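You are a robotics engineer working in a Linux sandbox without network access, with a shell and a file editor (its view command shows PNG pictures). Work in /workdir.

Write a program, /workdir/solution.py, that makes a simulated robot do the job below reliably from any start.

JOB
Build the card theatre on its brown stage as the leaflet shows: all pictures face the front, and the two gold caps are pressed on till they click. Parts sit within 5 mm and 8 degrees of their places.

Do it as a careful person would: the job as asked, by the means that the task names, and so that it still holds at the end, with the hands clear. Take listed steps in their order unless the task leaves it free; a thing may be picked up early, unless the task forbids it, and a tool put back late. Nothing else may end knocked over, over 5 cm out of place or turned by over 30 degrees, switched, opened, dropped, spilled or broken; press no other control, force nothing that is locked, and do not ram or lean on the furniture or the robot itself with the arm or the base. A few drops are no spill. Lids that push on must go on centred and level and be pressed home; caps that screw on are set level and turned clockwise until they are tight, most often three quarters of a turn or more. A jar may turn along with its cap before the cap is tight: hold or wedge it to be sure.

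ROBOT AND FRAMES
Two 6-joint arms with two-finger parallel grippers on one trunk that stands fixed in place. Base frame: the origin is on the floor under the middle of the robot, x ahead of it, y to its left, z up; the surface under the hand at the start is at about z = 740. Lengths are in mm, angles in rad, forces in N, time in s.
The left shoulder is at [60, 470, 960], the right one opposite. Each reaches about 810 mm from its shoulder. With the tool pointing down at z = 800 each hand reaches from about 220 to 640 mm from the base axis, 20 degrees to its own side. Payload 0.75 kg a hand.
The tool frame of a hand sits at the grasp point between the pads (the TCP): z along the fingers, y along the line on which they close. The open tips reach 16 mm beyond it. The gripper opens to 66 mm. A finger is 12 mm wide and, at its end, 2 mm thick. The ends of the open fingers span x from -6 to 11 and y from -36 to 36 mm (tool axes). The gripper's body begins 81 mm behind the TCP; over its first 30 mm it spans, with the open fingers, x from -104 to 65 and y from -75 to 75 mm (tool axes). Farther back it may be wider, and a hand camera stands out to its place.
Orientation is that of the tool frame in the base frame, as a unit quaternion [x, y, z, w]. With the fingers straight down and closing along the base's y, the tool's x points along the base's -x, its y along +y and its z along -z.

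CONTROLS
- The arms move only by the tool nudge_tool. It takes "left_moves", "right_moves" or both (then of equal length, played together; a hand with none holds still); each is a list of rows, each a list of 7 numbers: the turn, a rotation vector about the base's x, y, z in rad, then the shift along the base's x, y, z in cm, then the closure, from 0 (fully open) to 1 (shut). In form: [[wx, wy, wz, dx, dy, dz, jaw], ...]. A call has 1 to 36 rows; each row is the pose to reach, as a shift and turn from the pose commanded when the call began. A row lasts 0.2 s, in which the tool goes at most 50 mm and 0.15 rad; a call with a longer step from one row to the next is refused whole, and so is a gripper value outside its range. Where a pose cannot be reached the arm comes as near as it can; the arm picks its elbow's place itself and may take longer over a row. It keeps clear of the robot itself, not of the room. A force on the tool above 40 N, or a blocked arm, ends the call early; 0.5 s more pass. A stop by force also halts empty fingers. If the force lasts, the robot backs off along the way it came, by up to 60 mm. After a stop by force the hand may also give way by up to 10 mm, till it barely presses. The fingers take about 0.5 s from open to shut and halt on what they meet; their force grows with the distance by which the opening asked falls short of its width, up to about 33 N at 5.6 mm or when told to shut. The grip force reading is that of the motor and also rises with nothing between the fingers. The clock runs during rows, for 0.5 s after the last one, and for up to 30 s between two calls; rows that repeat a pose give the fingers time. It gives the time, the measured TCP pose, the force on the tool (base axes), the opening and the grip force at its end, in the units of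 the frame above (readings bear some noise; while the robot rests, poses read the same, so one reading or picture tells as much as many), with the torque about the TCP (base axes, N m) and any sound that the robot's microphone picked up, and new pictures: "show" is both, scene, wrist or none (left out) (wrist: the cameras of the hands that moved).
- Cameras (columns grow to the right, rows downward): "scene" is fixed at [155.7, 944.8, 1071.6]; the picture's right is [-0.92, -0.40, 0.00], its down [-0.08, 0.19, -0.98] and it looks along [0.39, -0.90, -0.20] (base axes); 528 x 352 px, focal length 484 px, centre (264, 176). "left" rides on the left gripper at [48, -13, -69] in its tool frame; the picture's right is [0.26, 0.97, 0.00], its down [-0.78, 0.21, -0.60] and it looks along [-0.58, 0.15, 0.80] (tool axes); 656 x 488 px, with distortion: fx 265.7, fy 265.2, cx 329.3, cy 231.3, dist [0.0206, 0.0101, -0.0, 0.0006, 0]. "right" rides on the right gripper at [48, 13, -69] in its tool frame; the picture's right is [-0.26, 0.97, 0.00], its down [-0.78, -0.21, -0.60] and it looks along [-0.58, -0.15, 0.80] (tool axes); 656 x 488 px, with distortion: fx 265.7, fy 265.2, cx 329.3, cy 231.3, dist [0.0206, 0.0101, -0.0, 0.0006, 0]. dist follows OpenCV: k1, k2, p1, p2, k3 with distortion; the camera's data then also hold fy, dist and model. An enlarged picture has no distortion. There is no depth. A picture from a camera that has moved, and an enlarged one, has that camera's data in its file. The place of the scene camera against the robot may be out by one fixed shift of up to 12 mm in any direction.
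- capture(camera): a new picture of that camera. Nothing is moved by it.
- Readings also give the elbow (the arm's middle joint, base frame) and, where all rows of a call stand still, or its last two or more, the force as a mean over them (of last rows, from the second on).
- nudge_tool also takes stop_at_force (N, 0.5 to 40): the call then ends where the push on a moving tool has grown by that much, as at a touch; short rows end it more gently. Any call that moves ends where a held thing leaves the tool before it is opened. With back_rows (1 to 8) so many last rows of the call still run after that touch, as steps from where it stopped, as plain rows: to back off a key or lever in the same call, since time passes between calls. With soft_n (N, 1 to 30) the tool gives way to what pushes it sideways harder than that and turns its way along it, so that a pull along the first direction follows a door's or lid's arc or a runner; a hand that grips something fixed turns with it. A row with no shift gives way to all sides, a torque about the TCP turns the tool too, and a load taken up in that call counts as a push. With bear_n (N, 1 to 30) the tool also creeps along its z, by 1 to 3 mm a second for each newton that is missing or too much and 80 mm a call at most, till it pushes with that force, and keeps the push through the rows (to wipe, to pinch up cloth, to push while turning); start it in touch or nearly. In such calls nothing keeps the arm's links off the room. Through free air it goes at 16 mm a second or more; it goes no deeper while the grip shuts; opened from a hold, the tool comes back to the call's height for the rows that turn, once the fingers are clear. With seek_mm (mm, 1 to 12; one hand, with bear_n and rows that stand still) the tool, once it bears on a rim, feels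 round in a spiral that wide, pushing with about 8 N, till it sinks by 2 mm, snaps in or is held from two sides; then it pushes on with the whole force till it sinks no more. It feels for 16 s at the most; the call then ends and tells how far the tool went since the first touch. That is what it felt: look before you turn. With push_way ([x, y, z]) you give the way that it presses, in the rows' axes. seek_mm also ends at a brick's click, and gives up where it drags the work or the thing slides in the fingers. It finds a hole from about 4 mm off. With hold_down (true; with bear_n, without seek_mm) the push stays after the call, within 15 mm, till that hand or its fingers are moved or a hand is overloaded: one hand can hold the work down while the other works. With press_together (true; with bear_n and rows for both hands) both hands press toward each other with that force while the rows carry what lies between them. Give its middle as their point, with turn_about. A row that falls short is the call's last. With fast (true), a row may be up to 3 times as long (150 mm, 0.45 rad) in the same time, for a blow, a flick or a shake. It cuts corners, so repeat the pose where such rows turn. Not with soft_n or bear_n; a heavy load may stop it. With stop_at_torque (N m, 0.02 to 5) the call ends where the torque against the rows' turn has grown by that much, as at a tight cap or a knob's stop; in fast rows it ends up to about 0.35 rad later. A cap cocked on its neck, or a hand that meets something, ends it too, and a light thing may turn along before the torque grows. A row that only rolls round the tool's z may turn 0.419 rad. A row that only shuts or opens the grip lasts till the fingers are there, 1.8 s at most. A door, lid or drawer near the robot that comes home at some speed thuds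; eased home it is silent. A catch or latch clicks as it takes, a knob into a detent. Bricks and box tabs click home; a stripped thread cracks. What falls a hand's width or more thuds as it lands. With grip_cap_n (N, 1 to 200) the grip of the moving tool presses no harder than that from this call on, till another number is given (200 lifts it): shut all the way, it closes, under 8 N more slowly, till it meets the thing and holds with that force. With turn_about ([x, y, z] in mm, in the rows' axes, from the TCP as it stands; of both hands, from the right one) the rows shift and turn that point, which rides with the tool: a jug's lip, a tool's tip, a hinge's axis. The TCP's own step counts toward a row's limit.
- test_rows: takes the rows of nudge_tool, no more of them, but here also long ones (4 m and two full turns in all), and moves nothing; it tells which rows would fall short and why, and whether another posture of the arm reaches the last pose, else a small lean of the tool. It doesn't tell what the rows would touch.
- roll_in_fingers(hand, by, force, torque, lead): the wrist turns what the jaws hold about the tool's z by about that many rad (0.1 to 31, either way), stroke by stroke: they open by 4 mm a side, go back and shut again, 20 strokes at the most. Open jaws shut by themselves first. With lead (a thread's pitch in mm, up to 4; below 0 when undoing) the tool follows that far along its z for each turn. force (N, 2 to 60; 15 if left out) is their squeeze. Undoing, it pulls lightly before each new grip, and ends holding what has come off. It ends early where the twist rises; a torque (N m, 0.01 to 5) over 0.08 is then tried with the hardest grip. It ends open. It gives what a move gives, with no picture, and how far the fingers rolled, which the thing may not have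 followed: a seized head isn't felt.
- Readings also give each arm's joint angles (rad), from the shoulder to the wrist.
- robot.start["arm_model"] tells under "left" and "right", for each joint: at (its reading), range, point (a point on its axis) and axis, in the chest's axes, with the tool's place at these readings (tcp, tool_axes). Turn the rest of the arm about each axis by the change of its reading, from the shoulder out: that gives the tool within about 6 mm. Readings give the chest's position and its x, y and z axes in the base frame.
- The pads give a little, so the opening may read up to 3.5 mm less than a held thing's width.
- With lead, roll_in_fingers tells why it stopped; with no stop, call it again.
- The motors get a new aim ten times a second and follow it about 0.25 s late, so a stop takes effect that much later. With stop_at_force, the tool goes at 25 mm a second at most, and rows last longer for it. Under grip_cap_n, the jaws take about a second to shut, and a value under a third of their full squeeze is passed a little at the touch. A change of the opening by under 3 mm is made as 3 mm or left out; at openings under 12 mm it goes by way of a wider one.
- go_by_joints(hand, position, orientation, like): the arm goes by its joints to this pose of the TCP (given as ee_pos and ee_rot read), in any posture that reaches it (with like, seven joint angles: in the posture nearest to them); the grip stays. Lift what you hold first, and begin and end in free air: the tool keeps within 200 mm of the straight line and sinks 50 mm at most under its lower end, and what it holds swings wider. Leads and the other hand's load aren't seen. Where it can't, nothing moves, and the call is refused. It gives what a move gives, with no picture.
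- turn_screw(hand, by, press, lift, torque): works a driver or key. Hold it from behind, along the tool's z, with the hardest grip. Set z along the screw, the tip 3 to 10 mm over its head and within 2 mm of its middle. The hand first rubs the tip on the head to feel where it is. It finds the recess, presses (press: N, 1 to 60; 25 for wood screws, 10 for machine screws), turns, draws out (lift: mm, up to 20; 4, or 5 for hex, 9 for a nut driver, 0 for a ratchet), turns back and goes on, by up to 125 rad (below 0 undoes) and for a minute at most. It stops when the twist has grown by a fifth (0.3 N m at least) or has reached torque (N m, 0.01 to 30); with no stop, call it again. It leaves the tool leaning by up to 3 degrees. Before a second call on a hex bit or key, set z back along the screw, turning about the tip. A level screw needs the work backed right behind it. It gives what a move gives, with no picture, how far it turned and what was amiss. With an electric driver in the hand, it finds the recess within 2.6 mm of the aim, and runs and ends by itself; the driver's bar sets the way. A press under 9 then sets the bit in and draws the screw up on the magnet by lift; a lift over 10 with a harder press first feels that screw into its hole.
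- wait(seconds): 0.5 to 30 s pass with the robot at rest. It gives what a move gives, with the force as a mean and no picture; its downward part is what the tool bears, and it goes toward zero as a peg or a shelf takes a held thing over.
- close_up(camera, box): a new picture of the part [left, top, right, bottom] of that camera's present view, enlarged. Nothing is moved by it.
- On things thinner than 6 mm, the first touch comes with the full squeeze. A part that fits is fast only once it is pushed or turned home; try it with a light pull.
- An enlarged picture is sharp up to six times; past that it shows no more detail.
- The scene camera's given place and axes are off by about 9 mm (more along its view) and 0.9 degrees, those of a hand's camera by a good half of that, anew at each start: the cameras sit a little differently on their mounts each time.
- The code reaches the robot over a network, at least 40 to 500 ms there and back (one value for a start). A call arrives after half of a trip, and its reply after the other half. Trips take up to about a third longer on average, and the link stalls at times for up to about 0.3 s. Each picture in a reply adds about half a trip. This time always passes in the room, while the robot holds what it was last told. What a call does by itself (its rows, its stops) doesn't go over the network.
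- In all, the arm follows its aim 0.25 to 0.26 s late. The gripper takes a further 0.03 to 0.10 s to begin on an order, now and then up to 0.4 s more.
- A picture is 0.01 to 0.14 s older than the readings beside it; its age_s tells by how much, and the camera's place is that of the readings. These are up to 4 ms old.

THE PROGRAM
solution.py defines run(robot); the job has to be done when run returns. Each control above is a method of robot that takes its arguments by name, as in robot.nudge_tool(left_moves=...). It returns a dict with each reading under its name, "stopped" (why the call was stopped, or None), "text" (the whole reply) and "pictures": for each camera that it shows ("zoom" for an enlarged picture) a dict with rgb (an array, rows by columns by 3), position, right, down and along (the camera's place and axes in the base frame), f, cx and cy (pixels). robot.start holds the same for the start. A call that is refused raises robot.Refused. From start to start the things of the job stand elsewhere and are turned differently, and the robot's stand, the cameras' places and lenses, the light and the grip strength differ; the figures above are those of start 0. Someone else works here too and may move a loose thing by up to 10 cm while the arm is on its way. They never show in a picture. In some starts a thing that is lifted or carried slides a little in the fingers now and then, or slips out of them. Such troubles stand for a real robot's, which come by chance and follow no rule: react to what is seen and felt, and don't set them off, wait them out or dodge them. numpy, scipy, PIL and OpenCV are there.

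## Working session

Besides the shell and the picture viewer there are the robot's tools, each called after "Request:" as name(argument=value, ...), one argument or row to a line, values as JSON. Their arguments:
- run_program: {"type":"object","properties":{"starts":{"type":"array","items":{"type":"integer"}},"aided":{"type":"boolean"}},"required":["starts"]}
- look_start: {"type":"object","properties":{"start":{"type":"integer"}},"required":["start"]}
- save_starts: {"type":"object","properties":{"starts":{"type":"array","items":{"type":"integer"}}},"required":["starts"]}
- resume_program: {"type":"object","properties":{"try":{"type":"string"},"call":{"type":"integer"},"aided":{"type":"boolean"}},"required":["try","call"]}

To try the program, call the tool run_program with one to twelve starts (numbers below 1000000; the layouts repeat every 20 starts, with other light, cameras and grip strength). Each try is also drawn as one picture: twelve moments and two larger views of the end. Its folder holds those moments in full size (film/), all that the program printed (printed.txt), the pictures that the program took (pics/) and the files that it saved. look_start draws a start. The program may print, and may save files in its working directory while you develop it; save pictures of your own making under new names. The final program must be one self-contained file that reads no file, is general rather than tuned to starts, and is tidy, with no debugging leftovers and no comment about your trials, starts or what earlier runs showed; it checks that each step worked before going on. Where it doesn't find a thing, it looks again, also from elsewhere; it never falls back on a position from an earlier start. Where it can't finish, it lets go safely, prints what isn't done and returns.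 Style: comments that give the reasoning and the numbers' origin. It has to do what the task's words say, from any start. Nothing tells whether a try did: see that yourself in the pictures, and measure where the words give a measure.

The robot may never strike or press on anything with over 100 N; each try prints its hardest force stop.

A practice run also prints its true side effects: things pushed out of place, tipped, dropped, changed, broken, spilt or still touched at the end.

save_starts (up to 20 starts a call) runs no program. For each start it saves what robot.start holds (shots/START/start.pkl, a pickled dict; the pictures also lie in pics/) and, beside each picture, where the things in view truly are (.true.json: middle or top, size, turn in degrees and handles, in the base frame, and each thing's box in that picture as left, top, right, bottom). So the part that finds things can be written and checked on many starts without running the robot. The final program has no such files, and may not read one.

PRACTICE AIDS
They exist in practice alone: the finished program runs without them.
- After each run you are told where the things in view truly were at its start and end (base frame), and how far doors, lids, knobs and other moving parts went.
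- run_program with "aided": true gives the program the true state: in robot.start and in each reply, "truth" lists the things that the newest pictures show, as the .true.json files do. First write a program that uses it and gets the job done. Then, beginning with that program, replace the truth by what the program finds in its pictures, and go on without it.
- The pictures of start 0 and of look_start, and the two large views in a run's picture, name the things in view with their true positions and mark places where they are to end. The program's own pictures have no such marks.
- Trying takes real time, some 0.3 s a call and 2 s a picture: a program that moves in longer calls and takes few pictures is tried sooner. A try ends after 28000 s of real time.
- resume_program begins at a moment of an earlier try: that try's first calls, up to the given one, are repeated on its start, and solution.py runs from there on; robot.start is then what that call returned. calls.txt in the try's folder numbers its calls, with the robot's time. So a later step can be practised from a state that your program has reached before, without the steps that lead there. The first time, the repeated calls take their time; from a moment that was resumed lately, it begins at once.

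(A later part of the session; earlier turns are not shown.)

```bash
cd /workdir && cat src/10_geometry.py src/20_kit.py src/25_parts.py
```

```text
import contextlib
import copy
import functools
import heapq

import cv2
import numpy as np
from scipy import ndimage
from scipy.spatial.distance import cdist
from scipy.spatial.transform import Rotation

DEG = np.pi / 180
EX, EY, EZ = np.eye(3)


# ----------------------------------------------------------------------------------------------
# Rigid motions: 4 x 4 matrices, lengths in mm
# ----------------------------------------------------------------------------------------------

def unit(v):
    v = np.asarray(v, float)
    return v / np.maximum(np.linalg.norm(v, axis=-1, keepdims=True), 1e-12)


def rot(vector):
    return cv2.Rodrigues(np.asarray(vector, float))[0]


def rotvec(matrix):
    return Rotation.from_matrix(matrix).as_rotvec()


def pose(position=(0, 0, 0), rotation=None):
    T = np.eye(4)
    T[:3, 3] = position
    if rotation is not None:
        T[:3, :3] = rotation
    return T


def inv(T):
    return pose(-T[:3, :3].T @ T[:3, 3], T[:3, :3].T)


def apply(T, points):
    return np.asarray(points, float) @ T[:3, :3].T + T[:3, 3]


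def moved(T, step):
    """T shifted by step[:3] and turned about its own origin by step[3:], both in outer axes."""
    return pose(T[:3, 3] + step[:3], rot(step[3:]) @ T[:3, :3])


def step_between(A, B):
    """The step for which moved(A, step) is B."""
    return np.r_[B[:3, 3] - A[:3, 3], rotvec(B[:3, :3] @ A[:3, :3].T)]


def shifted(T, shift):
    return pose(T[:3, 3] + shift, T[:3, :3])


def turn_about(point, vector):
    R = rot(vector)
    return pose(point - R @ point, R)


def firmness_about(T, frame, mm, degrees):
    """The inverse covariance of a step of T that shifts along and turns about a frame's axes by about so much."""
    R, J = frame[:3, :3], np.zeros((6, 6))
    J[:3, :3], J[3:, 3:], J[:3, 3:] = R, R, np.cross(R.T, T[:3, 3] - frame[:3, 3]).T
    return np.linalg.inv(J @ np.diag(np.r_[mm, np.multiply(degrees, DEG)] ** 2) @ J.T)


# ----------------------------------------------------------------------------------------------
# The arm's kinematics. The lengths are those of robot.start["arm_model"] with all joints at zero.
# ----------------------------------------------------------------------------------------------

UPPER_ARM = np.array([59.56, 0, 300.0])
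UPPER_LENGTH = np.linalg.norm(UPPER_ARM)
STRAIGHT_ELBOW = np.arctan2(UPPER_ARM[0], UPPER_ARM[2])
FOREARM = 300.0
WRIST_TO_TCP = 199.74
FINGERS_DOWN = np.diag([-1.0, 1, -1])


def rot_y(a):
    c, s = np.cos(a), np.sin(a)
    return np.array([[c, 0, s], [0, 1, 0], [-s, 0, c]])


def rot_z(a):
    c, s = np.cos(a), np.sin(a)
    return np.array([[c, -s, 0], [s, c, 0], [0, 0, 1]])


def arm_points(shoulder, q):
    """Elbow, wrist and tool pose for six joint angles."""
    R = rot_z(q[0]) @ rot_y(q[1])
    elbow = shoulder + R @ UPPER_ARM
    R = R @ rot_y(q[2])
    wrist = elbow + FOREARM * R[:, 2]
    R = R @ rot_z(q[3]) @ rot_y(q[4]) @ rot_z(q[5])
    return elbow, wrist, pose(wrist + WRIST_TO_TCP * R[:, 2], R)


def forward(shoulder, q):
    return arm_points(shoulder, q)[2]


def inverse(shoulder, T):
    """Joint angles with the elbow up; beyond the arm's reach, those of the straight arm."""
    w = T[:3, 3] - WRIST_TO_TCP * T[:3, 2] - shoulder
    bend = np.arccos(np.clip((w @ w - UPPER_LENGTH ** 2 - FOREARM ** 2) / (2 * UPPER_LENGTH * FOREARM), -1, 1))
    upper = np.arctan2(np.hypot(w[0], w[1]), w[2]) - np.arctan2(FOREARM * np.sin(bend),
                                                                UPPER_LENGTH + FOREARM * np.cos(bend))
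    waist = np.arctan2(w[1], w[0])
    M = (rot_z(waist) @ rot_y(upper + bend)).T @ T[:3, :3]
    return np.array([waist, upper - STRAIGHT_ELBOW, bend + STRAIGHT_ELBOW, np.arctan2(M[1, 2], M[0, 2]),
                     np.arccos(np.clip(M[2, 2], -1, 1)), np.arctan2(M[2, 1], -M[2, 0])])


# ----------------------------------------------------------------------------------------------
# The kit. Its frame has the origin in the middle of the mat's top, x toward the stage's back, y to
# the left and z up. All sizes are measured in pictures against the mat's 50 mm grid.
# ----------------------------------------------------------------------------------------------

MAT, GRID, PINE, WALNUT, SHADE = (135, 145, 152), (235, 238, 235), (245, 220, 160), (160, 115, 75), (45, 30, 20)
BOARD_DEPTH, BOARD_THICKNESS = 330.0, 16.0
MAT_HEIGHT = 740 + BOARD_THICKNESS
STAGE_TOP, APRON_TOP, RACK_TOP = 18.8, 10.0, 18.0
STAGE_ROWS = -33.0 + 21 * np.arange(7)
GRID_X, GRID_Y = -0.2 + 49.62 * np.arange(-3, 4), 49.85 * np.arange(-7.5, 8)
RACK_ROWS = -110.0 + 55 * np.arange(5)
# Solid blocks as (x from, x to, y from, y to, top): stage, apron, two racks and the stage's four cleats.
STAGE = (-45, 104.4, -109.4, 109.4, STAGE_TOP)
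APRON = (-75, -45, -110, 110, APRON_TOP)
RACKS = [(-124, 124, 157, 387, RACK_TOP), (-124, 124, -387, -157, RACK_TOP)]
CLEATS = [(-83, -76, -17, 17, 9), (106, 113, -17, 17, 9), (-2, 32, 111, 118, 9), (-2, 32, -118, -111, 9)]
BLOCKS = [STAGE, APRON] + RACKS + CLEATS
PEG = (-60.0, 35.0, 18.0)
# A slot is flanked by two stripes of colour: row, middle, length, colour.
MARKS = [(0, 80, 30, (245, 80, 70)), (0, -80, 30, (245, 80, 70)), (1, 0, 100, (105, 175, 250)),
         (2, -30, 16, (200, 240, 110)), (2, 22, 20, (255, 230, 100)), (3, 58, 34, (120, 220, 90)),
         (3, -58, 34, (120, 220, 90)), (4, 0, 80, (80, 235, 215)), (5, -58, 22, (255, 165, 90)),
         (5, -8, 28, (250, 250, 250)), (5, 50, 22, (255, 180, 225)), (6, 0, 160, (220, 240, 252))]
STRIPE = (2.7, 6.5)
SEAM = 2.15


class Edges:
    """Points on edges that a camera can find.

    point, along: where the edge is and its direction; inward: toward the side that has the colour
    inner; outer: the other side's colour (NaN if it can be anything); width: 0 for a step, else the
    width of a line of the colour inner; face, hidden: normals of faces that have to look toward and away
    from the camera for the edge to appear so (0 for none).
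    """
    FIELDS = ("point", "along", "inward", "inner", "outer", "width", "face", "hidden")

    def __init__(self, parts):
        for i, name in enumerate(self.FIELDS):
            setattr(self, name, np.concatenate([part[i] for part in parts]))

    @staticmethod
    def line(a, b, inward, inner, outer=None, width=0.0, face=(0, 0, 0), hidden=(0, 0, 0), spacing=2.5, trim=0.7):
        a, b = np.asarray(a, float), np.asarray(b, float)
        length = np.linalg.norm(b - a)
        n = max(1, int((length - 2 * trim) / spacing))
        at = trim + (length - 2 * trim) * (np.arange(n) + 0.5) / n
        outer = [np.nan] * 3 if outer is None else outer
        rest = [np.tile(np.asarray(v, float), (n, 1)) for v in (unit(b - a), inward, inner, outer, face, hidden)]
        return [a + at[:, None] * unit(b - a), *rest[:4], np.full(n, width), *rest[4:]]

    def pick(self, which):
        return Edges([[getattr(self, name)[which] for name in self.FIELDS]])


def kit_edges():
    line, parts = Edges.line, []
    for x in GRID_X:
        parts.append(line((x, -385, 0), (x, 385, 0), EX, GRID, MAT, 1.0, spacing=4))
    for y in GRID_Y:
        parts.append(line((-155, y, 0), (155, y, 0), EY, GRID, MAT, 1.0))
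    for row, y, length, colour in MARKS:
        x, y0, y1, z = STAGE_ROWS[row], y - length / 2, y + length / 2, STAGE_TOP
        for s in (-1, 1):
            near, far = x + s * STRIPE[0], x + s * STRIPE[1]
            parts.append(line((far, y0, z), (far, y1, z), -s * EX, colour, WALNUT))
            parts.append(line((near, y0, z), (near, y1, z), s * EX, colour, SHADE, spacing=5))
            parts.append(line((near, y0, z), (far, y0, z), EY, colour, WALNUT, spacing=0.8, trim=1.0))
            parts.append(line((near, y1, z), (far, y1, z), -EY, colour, WALNUT, spacing=0.8, trim=1.0))
    for row, x in enumerate(STAGE_ROWS):
        ends = [-110] + sorted(y + s * (n / 2 + 3) for r, y, n, _ in MARKS if r == row for s in (-1, 1)) + [110]
        for y0, y1 in zip(ends[::2], ends[1::2]):
            for s in (-SEAM, SEAM):
                parts.append(line((x + s, y0, STAGE_TOP), (x + s, y1, STAGE_TOP), EX, SHADE, WALNUT, 0.6, spacing=6))
    for block in [STAGE, APRON] + RACKS:
        x0, x1, y0, y1, z = block
        wood = PINE if block in RACKS else WALNUT
        for a, b, out in (((x0, y0), (x0, y1), -EX), ((x1, y0), (x1, y1), EX),
                          ((x0, y0), (x1, y0), -EY), ((x0, y1), (x1, y1), EY)):
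            if a[0] == b[0] == STAGE[0]:
                continue
            parts.append(line((*a, z), (*b, z), -out, wood, MAT, hidden=out))
            parts.append(line((*a, z), (*b, z), -out, wood, np.multiply(wood, 0.6), face=out))
    for x0, x1, y0, y1, z in RACKS:
        for x in RACK_ROWS:
            for s in (-SEAM, SEAM):
                parts.append(line((x + s, y0, z), (x + s, y1, z), EX, (190, 150, 80), PINE, 0.6, spacing=5))
    return Edges(parts)


def kit_colours():
    """Points on the kit's upper faces with their colours, for finding it roughly."""
    points, colours = [], []
    for x in np.arange(-152, 160, 16.0):
        for y in np.arange(-216, 220, 16.0):
            under = [b for b in BLOCKS if b[0] < x < b[1] and b[2] < y < b[3]]
            if not any(abs(x - STAGE_ROWS[r]) < 8 and abs(y - m) < n / 2 + 2 for r, m, n, _ in MARKS):
                points.append((x, y, under[0][4] if under else 0))
                colours.append(MAT if not under else WALNUT if under[0] in (STAGE, APRON) else PINE)
    for row, middle, length, colour in MARKS:
        for y in np.linspace(3 - length / 2, length / 2 - 3, int(length / 8) + 1):
            for s in (-1, 1):
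                points.append((STAGE_ROWS[row] + s * np.mean(STRIPE), middle + y, STAGE_TOP))
                colours.append(0.7 * np.array(colour) + 0.3 * np.array(WALNUT))
    return np.array(points), np.array(colours, float)


KIT_EDGES = kit_edges()
ON_STAGE = (np.abs(KIT_EDGES.point[:, 1]) < RACKS[0][2] - 1) & (KIT_EDGES.point[:, 2] > 1)
KIT_POINTS, KIT_COLOURS = kit_colours()

# The finger, measured from its outline at three openings: its end lies 16 mm beyond the TCP, spans x from
# -1.4 to 8.6 mm and is 1.6 mm thick; the slopes are per mm behind the end. The pads meet at their ends.
OPENING, FINGER_END = 66.0, 16.0
PINCH = np.array([3.6, 0, FINGER_END])
PAD_SLOPE = 0.0914


def finger_corner(side, gap, near, outside, back):
    """A corner of one finger's cross-section, so far back from its end, in the tool frame."""
    x = 8.57 + 0.214 * back if near else -1.4 - 0.3415 * back
    y = gap / 2 + (1.62 + 0.405 * back if outside else PAD_SLOPE * back)
    return np.array([x, side * y, FINGER_END - back])


def finger_edges(gap):
    parts, dark, light = [], (30, 30, 30), (190, 180, 160)
    for s in (-1, 1):
        middle = np.mean([finger_corner(s, gap, n, o, b) for n in (0, 1) for o in (0, 1) for b in (0, 12)], 0)
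        for a, b in (((1, 1, 3), (1, 1, 38)), ((0, 0, 2), (0, 0, 38)), ((0, 0, 0), (1, 0, 0))):
            a, b = finger_corner(s, gap, *a), finger_corner(s, gap, *b)
            inward = middle - a - unit(b - a) * ((middle - a) @ unit(b - a))
            parts.append(Edges.line(a, b, unit(inward), dark, light, spacing=1.0))
    return Edges(parts)


# ----------------------------------------------------------------------------------------------
# The parts. A card's frame has the origin in the middle of its lower edge and the kit's axes when
# the card stands upright with its picture to the front. Outlines are (to the right, up) in mm.
# ----------------------------------------------------------------------------------------------

def oval(u, v, half_width, half_height=None, corners=16, phase=0.0):
    a = 2 * np.pi * (np.arange(corners) + phase) / corners
    return np.c_[u + half_width * np.cos(a), v + (half_height or half_width) * np.sin(a)]


def mirrored(*right_half, u=0.0):
    """The outline whose right half is given from the bottom up."""
    half = np.array(right_half, float)
    return np.r_[half, (half * [-1, 1])[half[:, 0] > 0][::-1]] + [u, 0]


def notch(u, top, depth, mouth=4):
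    """A V-mouthed notch in a top edge, from right to left."""
    side = [(4.6, top), (1.3, top - mouth), (1.3, top - depth)]
    return [(u + du, v) for du, v in side] + [(u - du, v) for du, v in side[::-1]]


def heel(u):
    """The chamfered lower right corner of a card."""
    return [(u - 2, 0), (u, 3)]


class Part:
    """pose: where it was last seen, in the kit's frame; goal: its place; entry: how far it sinks in there.

    ends: the two ends of the edge that it rests on; play: how far off they may be, across and along that edge,
    when it is lowered (about half of what its place's bevels take in); sway: how far that place has shifted
    toward the back because the walls lean.
    """
    pose, built, sway, bevel, slotted = None, False, 0.0, 1.5, False
    leeway = (3.5, 3.5, 2.5)
    # Up to this lean a card goes all the way into its slot.
    UPRIGHT = 3 * DEG

    def __init__(self, name, goal, entry, ends):
        self.name, self.goal, self.on_stage, self.entry = name, goal, goal, entry
        self.ends = np.array([ends, np.multiply(ends, [1, -1, 1])], float)
        self.seat = self.ends.mean(0)

    def above_goal(self, height, lean=0.0):
        """Its pose with the seat that high above the mouth of its place, leaning toward its picture's side."""
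        return shifted(self.goal, (self.sway, 0, self.entry + height)) @ turn_about(self.seat, -lean * EY)

    def sinks(self, lean):
        """How deep it is lowered before it is let go. Below its bevel, a slot is 0.6 mm wider than a card."""
        return min(self.entry - 1.5, self.bevel + 0.6 / max(lean, 1e-3))

    def between_fingers(self, T):
        """The pose in the tool frame that shut fingers give it, if they found it at T."""
        return shifted(T, -apply(T, self.middle)[1] * EY)

    def off_mouth(self, T):
        """For both ends at the pose T: how far across, along and above the mouth of its place they are."""
        return apply(inv(self.above_goal(0)) @ T, self.ends) - self.ends

    def in_place(self, T):
        """The job allows 5 mm and 8 degrees; the rest is a margin for the error of a fit."""
        off = apply(T, self.middle) - apply(self.goal, self.middle)
        return (np.abs(off) < self.leeway).all() and np.linalg.norm(step_between(self.goal, T)[3:]) < 7 * DEG


class Card(Part):
    """A 2 mm card, given as coloured polygons (counter-clockwise) that are painted in their order."""
    PIXELS_PER_MM = 4
    thickness, opening, most_lean, play, slotted = 2.0, 15.0, 40 * DEG, (0.9, 1.5), True

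    def __init__(self, name, goal, entry, shapes, ends=None):
        shapes = [(colour, np.asarray(outline, float)) for colour, outline in shapes]
        corners = np.concatenate([outline for _, outline in shapes])
        self.low, self.high = corners.min(0) - 30, corners.max(0) + 30
        self.middle = np.array([0, 0, corners[:, 1].max() / 2])
        self.foot = np.abs(corners[corners[:, 1] < 8, 0]).max()
        super().__init__(name, goal, entry, ends or (0, self.foot - 2, 0))
        layers = np.zeros(self._cell(self.high)[::-1] + 1, np.uint8)
        for i, (_, outline) in enumerate(shapes):
            cv2.fillPoly(layers, [self._cell(outline).astype(np.int32)], i + 1)
        self.field = (ndimage.distance_transform_edt(layers == 0) - ndimage.distance_transform_edt(layers))
        self.field /= self.PIXELS_PER_MM
        colours = np.array([[np.nan] * 3] + [colour for colour, _ in shapes])
        lines = []
        for colour, outline in shapes:
            outline = np.c_[-np.ones(len(outline)), -outline[:, 0], outline[:, 1]]
            for a, b in zip(outline, np.roll(outline, -1, 0)):
                lines.append(Edges.line(a, b, unit(np.cross(b - a, EX)), colour, spacing=1.2, trim=0.4))
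        edges = Edges(lines)
        inner, edges.outer = (colours[self._look_up(layers, edges.point + s * edges.inward)] for s in (0.55, -0.55))
        self.front = edges.pick((inner == edges.inner).all(1) & (inner != edges.outer).any(1))
        self.rim = self.front.pick(np.isnan(self.front.outer[:, 0]))
        self.points = self.rim.point[np.unique(self.rim.point // 6, axis=0, return_index=True)[1]] * [0, 1, 1]
        self.radius = np.linalg.norm(self.points - self.middle, axis=1).max()

    def _cell(self, flat):
        return np.round((np.clip(flat, self.low, self.high) - self.low) * self.PIXELS_PER_MM).astype(int)

    def _look_up(self, table, points):
        cell = self._cell(points[..., 1:] * [-1, 1])
        return table[cell[..., 1], cell[..., 0]]

    def outside(self, points):
        """How far outside the outline points lie, seen from the front; below 0 inside."""
        flat = points[..., 1:] * [-1, 1]
        return self._look_up(self.field, points) + np.linalg.norm(flat - np.clip(flat, self.low, self.high), axis=-1)

    def distance(self, points):
        return np.hypot(np.maximum(self.outside(points), 0), np.maximum(np.abs(points[..., 0]) - 1, 0))

    def between_fingers(self, T):
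        sine = np.cross(T[:3, 0], EY) * np.sign(T[1, 0])
        return super().between_fingers(turn_about(PINCH, unit(sine) * np.arcsin(np.linalg.norm(sine))) @ T)

    def hides(self, eye, points):
        hidden = np.zeros(len(points), bool)
        for x in (-2, 0, 2):
            share = (x - points[:, 0]) / (eye[0] - points[:, 0] + 1e-9)
            hidden |= (share > 0) & (share < 1) & (self.outside(points + share[:, None] * (eye - points)) < 1.5)
        return hidden

    def edges(self, eye):
        edges = self.front.pick(unit(eye - self.front.point)[:, 0] < -0.04)
        # The cut edge is pale. Where it shows beside a pale picture, the outline is that of the card's back.
        merged = np.isnan(edges.outer[:, 0]) & (edges.inner[:, 1] > 200) & (edges.inner[:, 0] > edges.inner[:, 2])
        edges.point[merged & (((eye - edges.point) * edges.inward).sum(1) < 0), 0] = 1
        return edges

    def grips(self, sign):
        """Tool poses in the card's frame that pinch it flat, with the camera on the lower side, and their costs."""
        depths = np.arange(-150.0, 150)
        # The part of the fingers that presses, with a margin for missing the aim.
        pad = np.array([(x, 0, z) for x in (-7, -4, 0, 4, 7) for z in (2, -1, -4, -7, -10)])
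        for tilt in np.arange(0, 81, 8) * DEG:
            R = rot(-sign * tilt * EX) @ rot_z(-sign * 90 * DEG) @ FINGERS_DOWN
            for aside in np.arange(-120, 121, 3 if self.radius < 60 else 6):
                line = self.middle + aside * R[:, 0] + depths[:, None] * R[:, 2]
                inside = np.flatnonzero(self.outside(line) < 0)
                for pinch in line[inside[0] + np.array([7, 11, 16, 23])] if len(inside) else ():
                    bare = (self.outside(pinch + pad @ R.T) > 0).mean()
                    # Far from the middle, friction in a slot would turn the card in the fingers.
                    if bare < 0.4:
                        yield pose(pinch - R @ PINCH, R), 3 * bare + 0.5 * (pinch[1] / 50) ** 2


class Wall(Card):
    """A card that carries the roof. Walls and roof may sway until they are straightened at the end."""
    leeway = (10, 3.5, 2.5)
    # How far its slot lets its notches sway to either side.
    SWAY = 6.5


class RoofCard(Card):
    play, bevel, slotted, leeway = (1.5, 1.5), 4.0, False, Wall.leeway


class Rail(RoofCard):
    most_lean = Part.UPRIGHT


class Bunting(RoofCard):
    """It hangs by its ears, so it rights itself."""
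    most_lean = 20 * DEG


class Cap(Part):
    """A domed cap; its frame has the origin in the middle of its open end."""
    GOLD = (190, 140, 40)
    # Radius and height along its side.
    PROFILE = np.array([(9, 0), (9, 4), (9, 8), (9, 11), (7.6, 14.5), (5, 17), (0, 18)], float)
    middle, radius, foot, thickness = np.array([0, 0, 9.0]), 13.0, 4.0, 18.0
    opening, most_lean, play = 36.0, 0.0, (0.6, 0.6)
    points = np.r_[np.c_[oval(0, 0, 9), np.zeros(16)], [(0, 0, 18)]]

    def distance(self, points):
        return np.hypot(np.maximum(np.hypot(points[..., 0], points[..., 1]) - 9, 0),
                        np.maximum(np.abs(points[..., 2] - 9) - 9, 0))

    def hides(self, eye, points):
        way = unit(eye - points)
        along = np.maximum(((self.middle - points) * way).sum(1), 0)
        return np.linalg.norm(points + along[:, None] * way - self.middle, axis=1) < self.radius

    def edges(self, eye):
        """Its outline as seen from the eye: the convex hull of rings round it."""
        rings = np.concatenate([np.c_[oval(0, 0, r, corners=48), np.full(48, z)] for r, z in self.PROFILE])
        sight = unit(self.middle - eye)
        across = np.linalg.svd(sight[None])[2][1:]
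        flat = (rings - eye) @ across.T / ((rings - eye) @ sight)[:, None]
        hull = rings[cv2.convexHull(1000 * flat.astype(np.float32), returnPoints=False).ravel()]
        lines = []
        for a, b in zip(hull, np.roll(hull, -1, 0)):
            inward = np.cross(b - a, unit(a - eye))
            if np.linalg.norm(inward) > 0.3:
                lines.append(Edges.line(a, b, unit(inward) * np.sign(inward @ (self.middle - a)), self.GOLD,
                                        spacing=1.0, trim=0))
        return Edges(lines)

    def grips(self, sign):
        for turn in np.arange(-45, 91, 15) * DEG:
            for tilt in np.arange(0, 49, 4) * DEG:
                R = rot_z(-sign * turn) @ rot_y(-tilt) @ FINGERS_DOWN
                yield pose(9 * EZ - R @ (PINCH - 4 * EZ), R), 0.3 * abs(turn - 15 * DEG)


SLOT_DEPTH, NOTCH_DEPTH, EAR_NOTCH, WALL_HEIGHT, RAIL_HEIGHT, EAR_HEIGHT = 14.0, 9.0, 7.0, 135.0, 27.0, 24.0
# From the roof's middle to the walls and to the rails.
WALL_X, RAIL_Y = 63.0, 78.0


def waves(colour, count, top):
    middles = 20 * np.arange(count)[::-1] - 10 * (count - 1)
    crest = ((10, -5.6), (8, -2.7), (3.1, -0.5), (-3.1, -0.5), (-8, -2.7))
    outline = mirrored(*heel(10 * count), *[(u + du, top + dv) for u in middles for du, dv in crest if u + du >= 0])
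    foam = mirrored((0, -5.4), (4, -5.8), (7.9, -7.8), (7, -5.6), (4, -3.8), (0, -3.2))
    return [(colour, outline)] + [((225, 235, 230), foam + (u, top)) for u in middles]


def duck():
    outline = [(-10, 3), (-8, 0), *heel(10), (10, 29.3), (15.8, 34.6), (15.8, 41), (13.2, 43.8), (15.7, 44.7),
               (19.1, 49), (19.1, 54.5), (15.7, 59), (10.6, 60.6), (5.6, 59), (2.4, 54.5), (2.4, 48.3), (0, 48.7),
               (-10, 46.8), (-13.6, 43.7), (-22, 50), (-16, 38), (-16, 34.6), (-10, 29.3)]
    return [((240, 185, 30), outline), ((245, 120, 35), [(19.1, 48.5), (26.5, 49.8), (19.1, 54)]),
            ((205, 140, 20), oval(-2, 38, 9, 5))]


def frog():
    green = (70, 135, 50)
    return ([(green, mirrored(*heel(8), (8, 28.4), (14.2, 34.5), (14.2, 42), (9, 47.5), (0, 50.2))),
             ((175, 200, 120), oval(0, 34, 7, 5))]
            + [(colour, oval(u, 50.2, r, corners=n, phase=0.5)) for u in (-7, 7)
               for colour, r, n in ((green, 5, 8), ((215, 215, 200), 3.6, 16), ((35, 32, 25), 1.8, 12))])


def boat():
    return [((210, 208, 192), mirrored(*heel(14), (14, 49.5), (0, 74))),
            ((190, 50, 40), mirrored((14, 36), (24, 49.5)))]


def reeds():
    stalks = ((-11, 68.7), (0, 60.7), (11, 53))
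    outline = [(-17, 3), (-15, 0), *heel(17), (17, 50), (15, 59), (11, 63.5), (7, 59), (5.5, 50), (4, 67), (0, 71.3),
               (-4, 67), (-5.5, 53), (-7, 75), (-11, 79.3), (-15, 75), (-17, 52)]
    return ([((75, 140, 55), outline)] + [((50, 80, 35), mirrored((0.7, 4), (0.7, v), u=u)) for u, v in stalks]
            + [((125, 80, 45), oval(u, v, 3, 8)) for u, v in stalks])


def tree(crown, dots):
    return ([((135, 85, 48), mirrored(*heel(11), (11, 60))), (crown, oval(0, 74, 22, corners=12, phase=0.5)),
             (crown, mirrored((0, 51), (6, 51.8), (11, 53.8), (11, 60)))]
            + [(dots, oval(u, v, 2.9)) for u, v in oval(0, 74, 13, corners=6, phase=0.287)])


def backdrop():
    top = [(100, WALL_HEIGHT)] + notch(RAIL_Y, WALL_HEIGHT, NOTCH_DEPTH)
    return [((185, 220, 238), mirrored((100, 40), *top)),
            ((120, 185, 70), [(-100, 40), (100, 40), (100, 55), (80, 59.6), (60, 61), (40, 59.6), (22, 56), (11, 52),
                              (0, 58.7), (-25, 66.8), (-50, 69.4), (-75, 66.8), (-100, 58.7)]),
            ((60, 135, 190), mirrored(*heel(80), (80, 15.3), (100, 15.3), (100, 40)))]


def arch():
    return ([((225, 55, 45), mirrored((0, 100), (40, 100), (65, 70), (65, 3), (67, 0), *heel(95), (95, 15.3),
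                                      (100, 15.3), (100, WALL_HEIGHT), *notch(RAIL_Y, WALL_HEIGHT, NOTCH_DEPTH))),
             ((250, 200, 70), mirrored((100, 108), (100, 111)))]
            + [((250, 200, 70), oval(u, 120, 3)) for u in range(-60, 61, 15)])


def rail():
    under = [(u, -v) for u, v in notch(WALL_X, 0, NOTCH_DEPTH, 5)[::-1]]
    return [((125, 82, 48), mirrored(*under, (78, 0), (78, RAIL_HEIGHT), *notch(21, RAIL_HEIGHT, EAR_NOTCH)))]


def bunting(colour, flags):
    return ([(colour, mirrored(*heel(75), (75, EAR_HEIGHT), (90, EAR_HEIGHT), (90, 38)))]
            + [(flags, mirrored((0, 4), (7, 22), u=u)) for u in range(-63, 64, 18)])


def leaflet():
    """The parts in the order of the leaflet's steps, with their places."""
    floor = STAGE_TOP - SLOT_DEPTH
    rails = floor + WALL_HEIGHT - 2 * NOTCH_DEPTH

    def slotted(name, row, y, shapes, kind=Card):
        return kind(name, pose((STAGE_ROWS[row], y, floor)), SLOT_DEPTH, shapes)

    def hung(name, row, shapes):
        goal = pose((STAGE_ROWS[row], 0, rails + RAIL_HEIGHT - EAR_NOTCH - EAR_HEIGHT))
        return Bunting(name, goal, EAR_NOTCH, shapes, (0, RAIL_Y, EAR_HEIGHT))

    def roof(name, s):
        goal = pose((STAGE_ROWS[3], s * RAIL_Y, rails), rot_z(s * 90 * DEG))
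        return Rail(name, goal, 2 * NOTCH_DEPTH, rail(), (0, WALL_X, 0))

    def cap(name, s):
        return Cap(name, pose((PEG[0], s * PEG[1], APRON_TOP)), PEG[2] - APRON_TOP, (0, 0, 0))

    return [cap("right cap", -1), cap("left cap", 1),
            slotted("blue waves", 1, 0, waves((50, 110, 190), 5, 30)),
            slotted("teal waves", 4, 0, waves((50, 160, 140), 4, 38)),
            slotted("boat", 5, -8, boat()), slotted("frog", 2, -30, frog()), slotted("duck", 2, 22, duck()),
            slotted("left reeds", 3, 58, reeds()), slotted("right reeds", 3, -58, reeds()),
            slotted("autumn tree", 5, -58, tree((245, 125, 40), (220, 55, 45))),
            slotted("blossom tree", 5, 50, tree((245, 160, 185), (250, 250, 245))),
            slotted("backdrop", 6, 0, backdrop(), Wall), slotted("arch", 0, 0, arch(), Wall),
            roof("right rail", -1), roof("left rail", 1),
            hung("purple bunting", 4, bunting((140, 80, 155), (235, 170, 30))),
            hung("cream bunting", 2, bunting((235, 220, 165), (205, 50, 40)))]
```

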